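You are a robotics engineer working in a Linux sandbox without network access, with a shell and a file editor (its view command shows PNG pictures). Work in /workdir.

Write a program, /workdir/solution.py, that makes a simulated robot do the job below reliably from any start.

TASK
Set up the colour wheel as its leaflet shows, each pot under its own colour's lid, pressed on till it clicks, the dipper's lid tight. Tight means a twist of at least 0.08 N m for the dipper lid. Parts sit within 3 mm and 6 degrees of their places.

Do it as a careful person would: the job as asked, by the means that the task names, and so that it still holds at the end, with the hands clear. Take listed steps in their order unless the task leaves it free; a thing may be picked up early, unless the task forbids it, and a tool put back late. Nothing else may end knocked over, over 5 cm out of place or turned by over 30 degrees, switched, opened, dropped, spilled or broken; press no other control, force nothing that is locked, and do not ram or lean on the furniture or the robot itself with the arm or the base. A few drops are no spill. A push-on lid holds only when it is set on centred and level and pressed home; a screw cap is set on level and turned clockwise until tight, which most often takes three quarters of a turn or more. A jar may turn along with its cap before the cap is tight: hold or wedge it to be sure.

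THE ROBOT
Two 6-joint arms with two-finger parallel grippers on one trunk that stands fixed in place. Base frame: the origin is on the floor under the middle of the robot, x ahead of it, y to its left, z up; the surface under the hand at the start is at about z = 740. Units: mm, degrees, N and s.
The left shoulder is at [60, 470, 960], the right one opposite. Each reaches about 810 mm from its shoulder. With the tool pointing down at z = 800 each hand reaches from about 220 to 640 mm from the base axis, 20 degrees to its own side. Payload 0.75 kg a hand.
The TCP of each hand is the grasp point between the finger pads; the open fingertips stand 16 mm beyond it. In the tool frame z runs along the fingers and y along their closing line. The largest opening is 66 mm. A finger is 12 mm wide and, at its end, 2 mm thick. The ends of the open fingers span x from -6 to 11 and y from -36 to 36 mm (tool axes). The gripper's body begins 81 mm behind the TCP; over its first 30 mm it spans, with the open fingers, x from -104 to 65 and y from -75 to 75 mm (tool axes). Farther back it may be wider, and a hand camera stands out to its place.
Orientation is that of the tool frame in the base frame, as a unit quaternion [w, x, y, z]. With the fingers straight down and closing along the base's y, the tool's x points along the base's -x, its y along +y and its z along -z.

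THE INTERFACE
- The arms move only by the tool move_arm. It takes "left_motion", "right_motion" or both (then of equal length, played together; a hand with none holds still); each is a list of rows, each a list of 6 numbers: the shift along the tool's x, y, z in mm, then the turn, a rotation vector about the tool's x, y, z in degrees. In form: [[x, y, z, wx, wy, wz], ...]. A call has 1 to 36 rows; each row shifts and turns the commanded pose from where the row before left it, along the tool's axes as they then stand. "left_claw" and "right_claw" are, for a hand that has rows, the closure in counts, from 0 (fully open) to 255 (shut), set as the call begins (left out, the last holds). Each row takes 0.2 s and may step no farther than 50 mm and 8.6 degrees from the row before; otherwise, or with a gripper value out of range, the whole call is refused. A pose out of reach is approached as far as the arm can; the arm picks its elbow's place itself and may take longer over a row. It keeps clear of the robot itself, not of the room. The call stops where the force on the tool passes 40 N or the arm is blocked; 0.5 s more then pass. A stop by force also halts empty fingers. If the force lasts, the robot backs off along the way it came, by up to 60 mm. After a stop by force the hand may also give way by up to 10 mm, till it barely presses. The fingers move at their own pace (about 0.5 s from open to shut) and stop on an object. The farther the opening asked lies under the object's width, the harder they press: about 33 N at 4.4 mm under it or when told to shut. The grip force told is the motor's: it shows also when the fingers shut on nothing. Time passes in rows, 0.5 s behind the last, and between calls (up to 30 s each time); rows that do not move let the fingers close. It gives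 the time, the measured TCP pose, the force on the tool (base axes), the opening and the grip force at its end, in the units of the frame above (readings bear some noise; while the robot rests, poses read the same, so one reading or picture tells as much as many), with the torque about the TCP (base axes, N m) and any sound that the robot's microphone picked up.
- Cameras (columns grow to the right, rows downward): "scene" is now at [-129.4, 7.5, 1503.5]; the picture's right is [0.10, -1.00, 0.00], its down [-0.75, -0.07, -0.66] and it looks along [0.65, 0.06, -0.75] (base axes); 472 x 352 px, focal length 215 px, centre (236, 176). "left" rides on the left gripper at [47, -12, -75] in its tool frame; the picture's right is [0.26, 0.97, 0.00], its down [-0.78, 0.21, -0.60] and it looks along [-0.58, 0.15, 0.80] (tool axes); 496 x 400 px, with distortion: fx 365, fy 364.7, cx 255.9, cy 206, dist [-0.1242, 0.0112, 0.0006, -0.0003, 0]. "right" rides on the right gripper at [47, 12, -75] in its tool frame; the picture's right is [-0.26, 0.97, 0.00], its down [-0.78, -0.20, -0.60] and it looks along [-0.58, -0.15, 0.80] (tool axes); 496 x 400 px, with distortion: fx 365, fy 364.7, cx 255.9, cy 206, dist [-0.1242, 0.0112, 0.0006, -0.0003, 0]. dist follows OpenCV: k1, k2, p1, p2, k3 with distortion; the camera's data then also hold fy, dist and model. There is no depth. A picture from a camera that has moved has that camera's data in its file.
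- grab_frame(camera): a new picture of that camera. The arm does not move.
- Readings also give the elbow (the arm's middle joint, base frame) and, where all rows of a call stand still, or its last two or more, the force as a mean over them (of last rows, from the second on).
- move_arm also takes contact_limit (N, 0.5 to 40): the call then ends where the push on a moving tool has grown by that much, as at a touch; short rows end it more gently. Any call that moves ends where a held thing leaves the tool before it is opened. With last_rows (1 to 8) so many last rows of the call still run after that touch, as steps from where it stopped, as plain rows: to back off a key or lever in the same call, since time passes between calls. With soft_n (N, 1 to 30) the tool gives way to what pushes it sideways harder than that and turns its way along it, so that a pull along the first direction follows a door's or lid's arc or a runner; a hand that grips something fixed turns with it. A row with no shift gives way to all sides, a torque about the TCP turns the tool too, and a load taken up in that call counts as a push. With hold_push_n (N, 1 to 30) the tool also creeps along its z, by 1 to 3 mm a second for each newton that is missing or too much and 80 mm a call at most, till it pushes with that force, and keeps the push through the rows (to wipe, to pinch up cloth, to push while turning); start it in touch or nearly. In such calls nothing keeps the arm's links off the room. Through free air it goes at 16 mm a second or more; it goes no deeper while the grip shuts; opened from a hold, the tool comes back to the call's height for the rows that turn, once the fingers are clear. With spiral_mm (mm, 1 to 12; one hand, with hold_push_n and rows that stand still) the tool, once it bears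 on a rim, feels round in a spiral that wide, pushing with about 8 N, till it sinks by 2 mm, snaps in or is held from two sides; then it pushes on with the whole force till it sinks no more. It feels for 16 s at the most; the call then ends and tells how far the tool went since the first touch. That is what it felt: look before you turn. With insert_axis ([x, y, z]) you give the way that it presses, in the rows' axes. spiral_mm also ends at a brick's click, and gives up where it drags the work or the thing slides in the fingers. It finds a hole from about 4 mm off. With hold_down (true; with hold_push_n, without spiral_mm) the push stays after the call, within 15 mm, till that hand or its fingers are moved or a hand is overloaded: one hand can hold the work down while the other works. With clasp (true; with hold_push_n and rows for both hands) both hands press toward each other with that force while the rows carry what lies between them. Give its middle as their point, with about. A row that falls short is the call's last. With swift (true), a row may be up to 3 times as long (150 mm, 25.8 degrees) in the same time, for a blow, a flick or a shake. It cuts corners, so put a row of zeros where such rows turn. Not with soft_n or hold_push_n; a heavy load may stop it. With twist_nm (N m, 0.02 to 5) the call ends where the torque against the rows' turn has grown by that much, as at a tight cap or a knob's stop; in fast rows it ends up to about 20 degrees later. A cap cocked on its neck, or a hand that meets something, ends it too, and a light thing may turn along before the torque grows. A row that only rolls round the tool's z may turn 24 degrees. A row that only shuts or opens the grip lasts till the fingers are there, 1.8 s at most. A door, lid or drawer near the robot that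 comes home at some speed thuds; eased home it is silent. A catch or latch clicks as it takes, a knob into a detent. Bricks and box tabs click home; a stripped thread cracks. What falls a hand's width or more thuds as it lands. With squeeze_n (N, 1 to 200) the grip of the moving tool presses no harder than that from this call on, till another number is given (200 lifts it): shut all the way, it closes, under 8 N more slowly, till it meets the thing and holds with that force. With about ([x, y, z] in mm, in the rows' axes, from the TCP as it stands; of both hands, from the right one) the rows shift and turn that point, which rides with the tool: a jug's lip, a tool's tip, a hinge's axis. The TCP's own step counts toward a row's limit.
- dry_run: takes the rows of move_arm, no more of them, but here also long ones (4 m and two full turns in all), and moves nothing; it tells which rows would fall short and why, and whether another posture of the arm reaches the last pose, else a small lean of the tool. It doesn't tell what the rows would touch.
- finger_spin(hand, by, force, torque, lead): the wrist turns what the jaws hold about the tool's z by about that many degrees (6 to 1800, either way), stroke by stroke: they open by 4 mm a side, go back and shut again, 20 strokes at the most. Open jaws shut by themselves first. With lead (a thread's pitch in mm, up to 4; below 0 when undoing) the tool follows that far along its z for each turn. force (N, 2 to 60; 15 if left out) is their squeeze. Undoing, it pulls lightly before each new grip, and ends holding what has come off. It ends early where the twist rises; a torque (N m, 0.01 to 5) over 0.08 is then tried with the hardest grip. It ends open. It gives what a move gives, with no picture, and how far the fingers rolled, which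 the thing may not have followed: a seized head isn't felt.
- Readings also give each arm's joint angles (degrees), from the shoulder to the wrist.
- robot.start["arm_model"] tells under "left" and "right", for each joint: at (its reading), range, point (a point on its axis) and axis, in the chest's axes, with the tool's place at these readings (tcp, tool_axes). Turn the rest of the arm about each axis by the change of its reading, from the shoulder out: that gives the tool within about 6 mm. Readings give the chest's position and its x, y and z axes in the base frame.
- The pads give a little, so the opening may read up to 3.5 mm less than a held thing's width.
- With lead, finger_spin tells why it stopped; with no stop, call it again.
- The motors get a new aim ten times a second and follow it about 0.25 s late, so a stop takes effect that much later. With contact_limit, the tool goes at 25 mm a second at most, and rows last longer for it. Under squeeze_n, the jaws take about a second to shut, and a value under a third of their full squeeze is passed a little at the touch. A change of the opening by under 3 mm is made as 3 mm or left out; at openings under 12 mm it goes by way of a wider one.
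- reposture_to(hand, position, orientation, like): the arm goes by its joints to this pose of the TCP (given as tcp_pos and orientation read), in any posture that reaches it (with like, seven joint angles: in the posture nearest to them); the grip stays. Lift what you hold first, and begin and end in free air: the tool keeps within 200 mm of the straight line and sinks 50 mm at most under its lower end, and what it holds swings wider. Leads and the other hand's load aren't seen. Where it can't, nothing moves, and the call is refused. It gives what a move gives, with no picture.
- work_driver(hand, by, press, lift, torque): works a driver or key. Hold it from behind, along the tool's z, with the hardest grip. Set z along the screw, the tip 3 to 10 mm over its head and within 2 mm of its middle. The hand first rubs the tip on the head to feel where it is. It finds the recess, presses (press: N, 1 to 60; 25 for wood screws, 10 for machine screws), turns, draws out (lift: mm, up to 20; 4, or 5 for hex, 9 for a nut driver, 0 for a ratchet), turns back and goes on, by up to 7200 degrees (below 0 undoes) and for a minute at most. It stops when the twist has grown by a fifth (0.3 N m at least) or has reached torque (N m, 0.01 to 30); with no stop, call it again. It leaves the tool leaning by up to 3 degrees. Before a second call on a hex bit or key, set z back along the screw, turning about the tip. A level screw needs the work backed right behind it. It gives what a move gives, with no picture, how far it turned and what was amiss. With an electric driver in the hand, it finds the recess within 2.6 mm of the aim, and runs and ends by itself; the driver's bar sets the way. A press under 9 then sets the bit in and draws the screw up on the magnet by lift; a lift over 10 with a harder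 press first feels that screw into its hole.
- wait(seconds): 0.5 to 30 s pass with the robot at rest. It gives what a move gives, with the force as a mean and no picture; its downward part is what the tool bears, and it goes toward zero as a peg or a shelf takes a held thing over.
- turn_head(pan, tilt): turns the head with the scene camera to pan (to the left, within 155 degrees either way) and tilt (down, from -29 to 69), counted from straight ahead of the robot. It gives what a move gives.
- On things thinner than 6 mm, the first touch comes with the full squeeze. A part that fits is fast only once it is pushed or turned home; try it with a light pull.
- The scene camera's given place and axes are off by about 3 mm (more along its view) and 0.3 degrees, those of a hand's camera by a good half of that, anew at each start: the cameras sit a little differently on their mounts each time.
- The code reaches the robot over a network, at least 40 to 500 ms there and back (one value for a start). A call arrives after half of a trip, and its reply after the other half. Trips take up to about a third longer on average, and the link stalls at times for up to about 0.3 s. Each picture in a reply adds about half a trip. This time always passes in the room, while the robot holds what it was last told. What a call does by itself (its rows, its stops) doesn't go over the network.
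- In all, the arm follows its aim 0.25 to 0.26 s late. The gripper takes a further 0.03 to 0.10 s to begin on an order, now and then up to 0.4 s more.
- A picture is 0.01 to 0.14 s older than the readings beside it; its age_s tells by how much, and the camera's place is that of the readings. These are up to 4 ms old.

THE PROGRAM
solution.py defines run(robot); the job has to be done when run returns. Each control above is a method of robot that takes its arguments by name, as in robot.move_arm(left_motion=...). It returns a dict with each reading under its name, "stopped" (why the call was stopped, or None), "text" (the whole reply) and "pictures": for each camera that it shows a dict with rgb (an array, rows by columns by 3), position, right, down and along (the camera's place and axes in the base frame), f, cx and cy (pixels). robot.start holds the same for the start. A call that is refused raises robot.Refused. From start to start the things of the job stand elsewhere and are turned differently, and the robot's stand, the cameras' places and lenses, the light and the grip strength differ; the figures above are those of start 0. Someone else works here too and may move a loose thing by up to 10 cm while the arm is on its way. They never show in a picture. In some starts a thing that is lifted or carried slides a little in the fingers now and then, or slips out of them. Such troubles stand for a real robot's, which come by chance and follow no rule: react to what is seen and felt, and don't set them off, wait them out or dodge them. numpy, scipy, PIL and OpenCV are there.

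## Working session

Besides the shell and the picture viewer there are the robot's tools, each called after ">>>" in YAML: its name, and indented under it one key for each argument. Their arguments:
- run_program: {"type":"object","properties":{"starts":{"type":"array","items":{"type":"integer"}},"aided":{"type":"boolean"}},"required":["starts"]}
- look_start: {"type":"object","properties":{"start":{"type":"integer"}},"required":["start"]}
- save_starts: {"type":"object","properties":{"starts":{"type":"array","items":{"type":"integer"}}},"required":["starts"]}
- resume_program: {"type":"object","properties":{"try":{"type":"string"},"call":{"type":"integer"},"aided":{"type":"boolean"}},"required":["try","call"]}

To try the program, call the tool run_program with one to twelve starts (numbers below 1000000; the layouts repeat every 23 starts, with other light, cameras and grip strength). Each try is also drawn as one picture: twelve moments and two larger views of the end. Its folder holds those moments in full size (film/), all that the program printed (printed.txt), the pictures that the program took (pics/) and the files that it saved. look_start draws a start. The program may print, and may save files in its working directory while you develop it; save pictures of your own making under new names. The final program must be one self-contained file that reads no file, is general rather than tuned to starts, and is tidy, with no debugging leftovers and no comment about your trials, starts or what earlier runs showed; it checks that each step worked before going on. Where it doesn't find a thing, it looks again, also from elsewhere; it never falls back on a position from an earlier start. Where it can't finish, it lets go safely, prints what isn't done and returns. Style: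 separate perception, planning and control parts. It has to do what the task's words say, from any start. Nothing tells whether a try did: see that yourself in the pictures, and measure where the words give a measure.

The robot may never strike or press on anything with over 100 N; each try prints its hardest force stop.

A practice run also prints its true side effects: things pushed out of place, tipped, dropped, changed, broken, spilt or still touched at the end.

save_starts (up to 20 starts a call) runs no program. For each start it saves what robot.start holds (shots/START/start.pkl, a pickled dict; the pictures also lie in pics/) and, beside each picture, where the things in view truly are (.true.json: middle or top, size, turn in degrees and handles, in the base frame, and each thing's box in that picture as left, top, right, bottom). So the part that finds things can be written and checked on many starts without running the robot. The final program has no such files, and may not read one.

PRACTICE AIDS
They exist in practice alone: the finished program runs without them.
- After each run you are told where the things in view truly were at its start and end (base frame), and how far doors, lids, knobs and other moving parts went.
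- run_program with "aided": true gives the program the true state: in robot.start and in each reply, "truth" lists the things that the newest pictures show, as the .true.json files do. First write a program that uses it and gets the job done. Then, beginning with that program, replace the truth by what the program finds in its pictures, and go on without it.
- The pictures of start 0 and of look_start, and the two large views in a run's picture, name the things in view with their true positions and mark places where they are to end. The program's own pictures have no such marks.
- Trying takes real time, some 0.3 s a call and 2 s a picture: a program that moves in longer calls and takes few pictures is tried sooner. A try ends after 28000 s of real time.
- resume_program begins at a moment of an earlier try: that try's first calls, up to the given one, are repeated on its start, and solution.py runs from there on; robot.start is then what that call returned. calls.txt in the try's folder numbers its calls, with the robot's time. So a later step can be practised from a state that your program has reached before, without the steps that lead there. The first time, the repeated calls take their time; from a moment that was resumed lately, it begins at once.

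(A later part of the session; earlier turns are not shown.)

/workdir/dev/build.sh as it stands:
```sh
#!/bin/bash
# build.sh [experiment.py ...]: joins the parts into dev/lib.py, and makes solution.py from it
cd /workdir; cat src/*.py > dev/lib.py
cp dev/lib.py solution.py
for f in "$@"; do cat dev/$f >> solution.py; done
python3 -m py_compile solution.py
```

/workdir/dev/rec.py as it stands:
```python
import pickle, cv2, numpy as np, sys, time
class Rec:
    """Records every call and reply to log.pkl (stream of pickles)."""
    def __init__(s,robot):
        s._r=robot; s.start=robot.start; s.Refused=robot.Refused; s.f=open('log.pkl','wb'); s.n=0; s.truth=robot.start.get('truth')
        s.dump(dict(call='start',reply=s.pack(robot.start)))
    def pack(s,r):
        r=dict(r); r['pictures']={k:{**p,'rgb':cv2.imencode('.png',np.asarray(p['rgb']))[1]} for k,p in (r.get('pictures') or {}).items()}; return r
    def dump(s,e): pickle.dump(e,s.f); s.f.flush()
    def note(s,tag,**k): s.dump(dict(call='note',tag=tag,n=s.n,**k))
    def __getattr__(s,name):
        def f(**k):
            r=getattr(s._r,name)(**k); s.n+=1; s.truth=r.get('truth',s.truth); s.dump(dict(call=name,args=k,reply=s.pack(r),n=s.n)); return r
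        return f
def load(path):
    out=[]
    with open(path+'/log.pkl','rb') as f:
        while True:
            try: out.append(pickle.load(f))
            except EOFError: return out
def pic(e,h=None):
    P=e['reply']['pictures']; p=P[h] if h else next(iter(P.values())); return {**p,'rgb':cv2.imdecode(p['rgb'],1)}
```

View /workdir/tmp/end52.png

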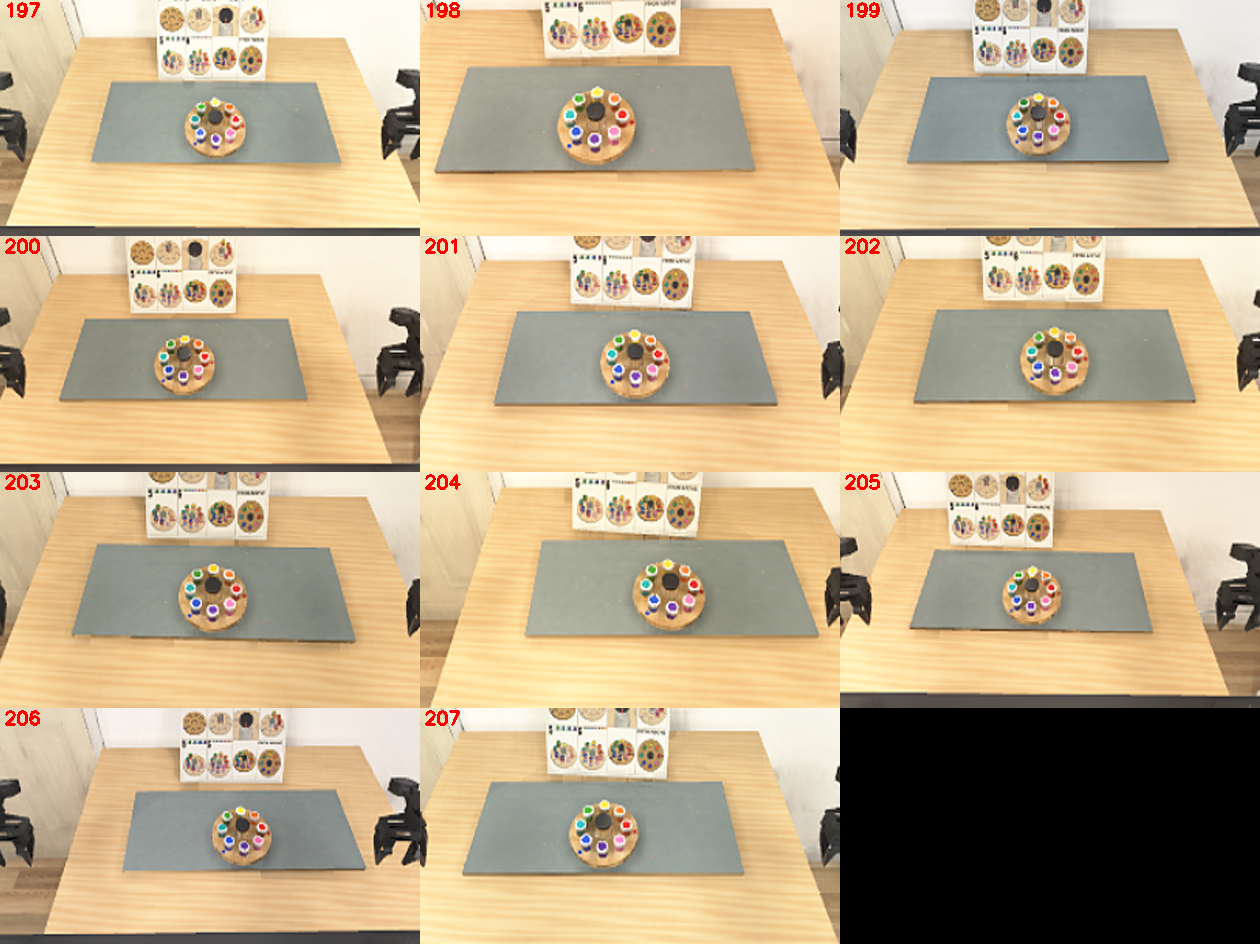

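View /workdir/tmp/o.png

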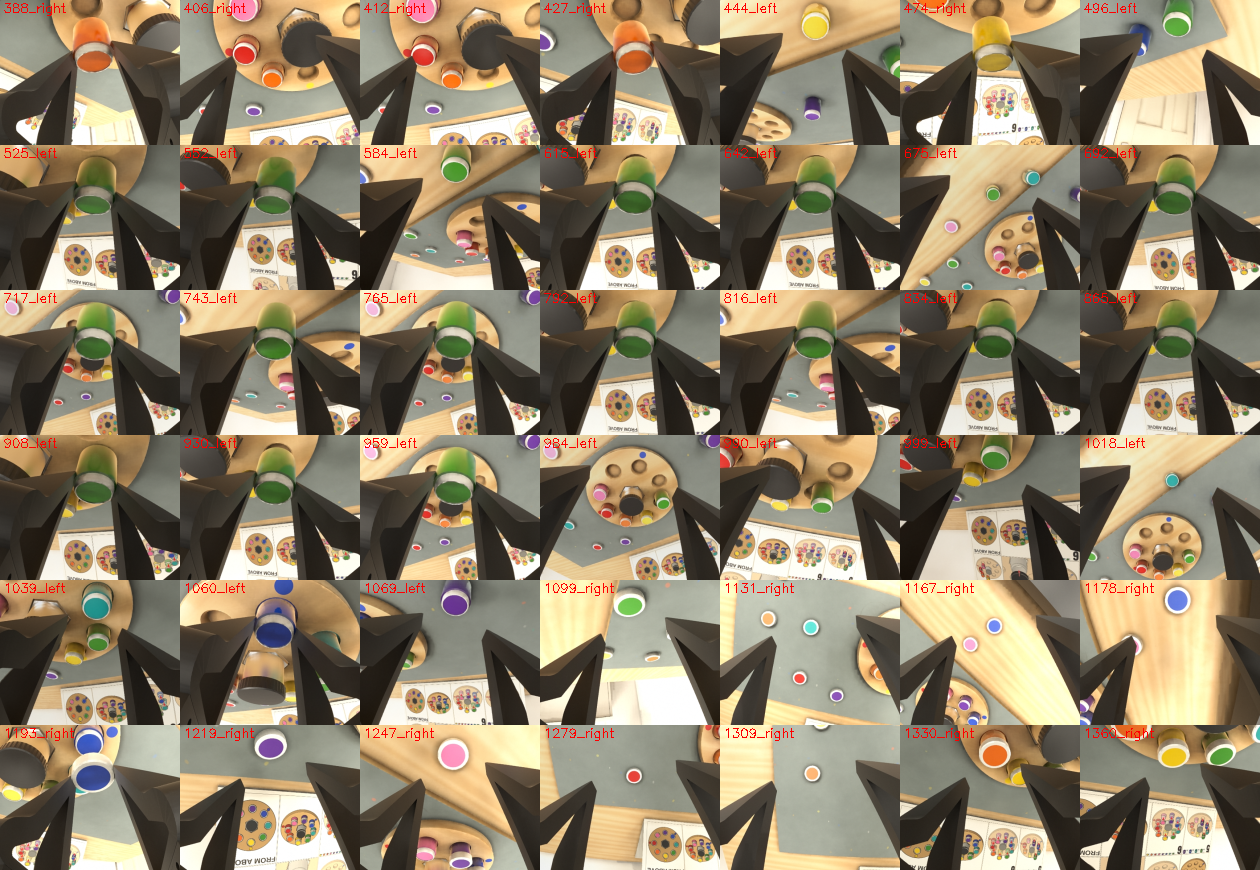

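```bash
cd /workdir && cat > tmp/t202.py <<'E'
import glob,json,os,cv2,numpy as np
d='runs/053_start202'
F=sorted((f for f in glob.glob(d+'/pics/*.json') if 'true' not in f and 'scene' not in f),key=lambda f:int(os.path.basename(f).split('_')[0]))
N=[int(os.path.basename(f).split('_')[0]) for f in F]; print(len(F),N[-1])
pick=[F[int(k)] for k in np.linspace(N.index(next(n for n in N if n>380)),len(F)-1,42)]
ims=[]
for f in pick:
    im=cv2.resize(cv2.imread(f[:-5]+'.png'),(180,145),interpolation=cv2.INTER_AREA); cv2.putText(im,os.path.basename(f)[:-5],(3,12),0,0.42,(0,0,255),1); ims.append(im)
cv2.imwrite('tmp/o.png',np.vstack([np.hstack(ims[i:i+7]) for i in range(0,42,7)]))
E
python3 tmp/t202.py
```

```text
222 1360
```

View /workdir/tmp/o.png

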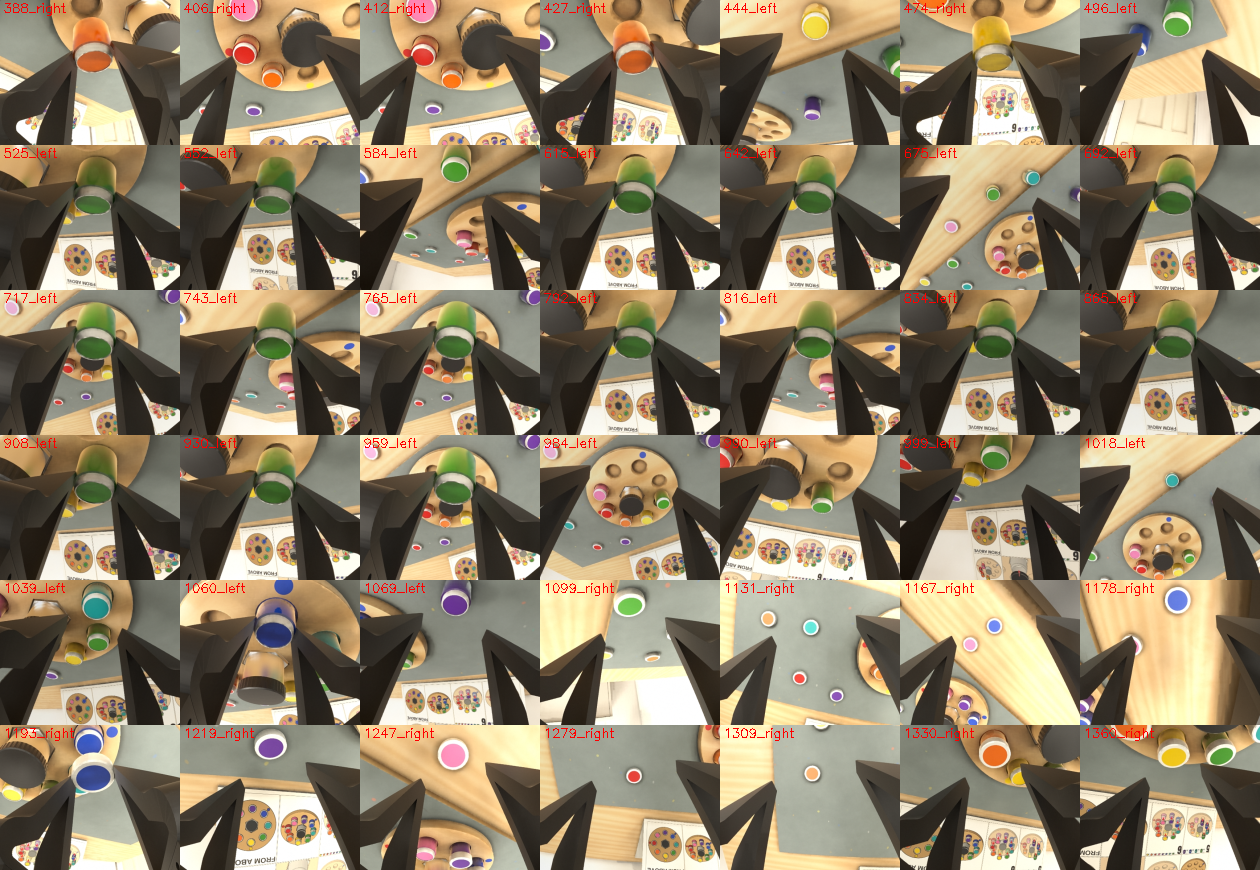

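```bash
cd /workdir && cmp solution.py keep/solution_052.py && dev/build.sh hook.py
```

```text
(no output)
```

>>> run_program:
  starts: [202]
  aided: true

```text
start 202: the program ran to its end; ended at 1249 s after 794 calls; force stops 0; side effects: none; picture: runs/054_start202/film.png
truly, at the start (base frame, mm): colour wheel disc middle [510.0, -40.0, 760.0], turned -90.0 degrees; yellow paint pot middle [344.0, 214.0, 757.0], turned -5.0 degrees; orange paint pot middle [633.0, 131.0, 769.0], turned -46.0 degrees; red paint pot middle [481.0, 235.0, 769.0], turned -34.0 degrees; pink paint pot middle [641.0, 183.0, 769.0], turned 98.0 degrees; purple paint pot middle [482.0, 145.0, 769.0], turned 105.0 degrees; blue paint pot middle [494.0, 294.0, 769.0], turned 25.0 degrees; teal paint pot middle [378.0, 84.0, 757.0], turned 163.0 degrees; green paint pot middle [426.0, 290.0, 769.0], turned -89.0 degrees; water dipper middle [573.0, 327.0, 777.0], turned 58.0 degrees; yellow pot lid middle [396.0, -336.0, 757.0], turned 9.0 degrees; orange pot lid middle [502.0, -352.0, 757.0], turned -140.0 degrees; red pot lid middle [625.0, -258.0, 757.0], turned 119.0 degrees; pink pot lid middle [337.0, -130.0, 745.0], turned -171.0 degrees; purple pot lid middle [650.0, -159.0, 757.0], turned -87.0 degrees; blue pot lid middle [268.0, -120.0, 745.0], turned 136.0 degrees
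truly, at the end (base frame, mm): colour wheel disc middle [510.0, -40.0, 760.0], turned -90.0 degrees; yellow paint pot middle [579.0, -40.0, 774.0], turned -26.0 degrees; orange paint pot middle [559.0, -88.0, 774.0], turned -68.0 degrees; red paint pot middle [510.0, -108.0, 774.0], turned -84.0 degrees; pink paint pot middle [462.0, -88.0, 774.0], turned 79.0 degrees; purple paint pot middle [443.0, -39.0, 774.0], turned 85.0 degrees; blue paint pot middle [462.0, 9.0, 774.0], turned -5.0 degrees; teal paint pot middle [511.0, 28.0, 774.0], turned 172.0 degrees; green paint pot middle [558.0, 9.0, 774.0], turned -170.0 degrees; water dipper middle [510.0, -40.0, 782.0], turned 28.0 degrees; yellow pot lid middle [579.0, -40.0, 790.0], turned 109.0 degrees; orange pot lid middle [559.0, -88.0, 790.0], turned -101.0 degrees; red pot lid middle [510.0, -108.0, 790.0], turned 129.0 degrees; pink pot lid middle [462.0, -88.0, 790.0], turned -161.0 degrees; purple pot lid middle [443.0, -39.0, 790.0], turned -70.0 degrees; blue pot lid middle [462.0, 9.0, 790.0], turned -174.0 degrees
calls 794 cpu 44
```

```bash
cd /workdir && dev/build.sh && cmp solution.py keep/solution_052.py && echo restored; python3 tmp/sum.py -b $(ls -d runs/*_start202 | tail -1) | cut -c1-900
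```

```text
restored
054_start202 94 dipper: P(3.5,L,27) low 9.29 FIND_WHEEL 
138 dipper lid: P(0.1,R,16) CHECK_SEAT-NO FIND_WHEEL low 1.62 WIG 1.64 sF sF sF sF sF sF sT 
357 yellow pot: P(6.8,L,8,via) low 0.03 P(2.8,R,27) low -0.21 
755 yellow lid: P(3.9,R,27) low 1.53  
```

```bash
cd /workdir && md5sum solution.py runs/052_start185/solution.py runs/053_start207/solution.py && python3 -m py_compile solution.py && tail -10 solution.py
```

```text
358b26a0e00b2282f16d8bf47c43f32e  solution.py
358b26a0e00b2282f16d8bf47c43f32e  runs/052_start185/solution.py
358b26a0e00b2282f16d8bf47c43f32e  runs/053_start207/solution.py

def run(robot):
    job = Job(robot)
    try:
        job.perform()
    except (Stuck, robot.Refused) as trouble:
        print(f"Stopped: {trouble}.")
        print("Not done:", ", ".join(str(part) for part in STEPS if part not in job.done))
    finally:
        job.finish()
```

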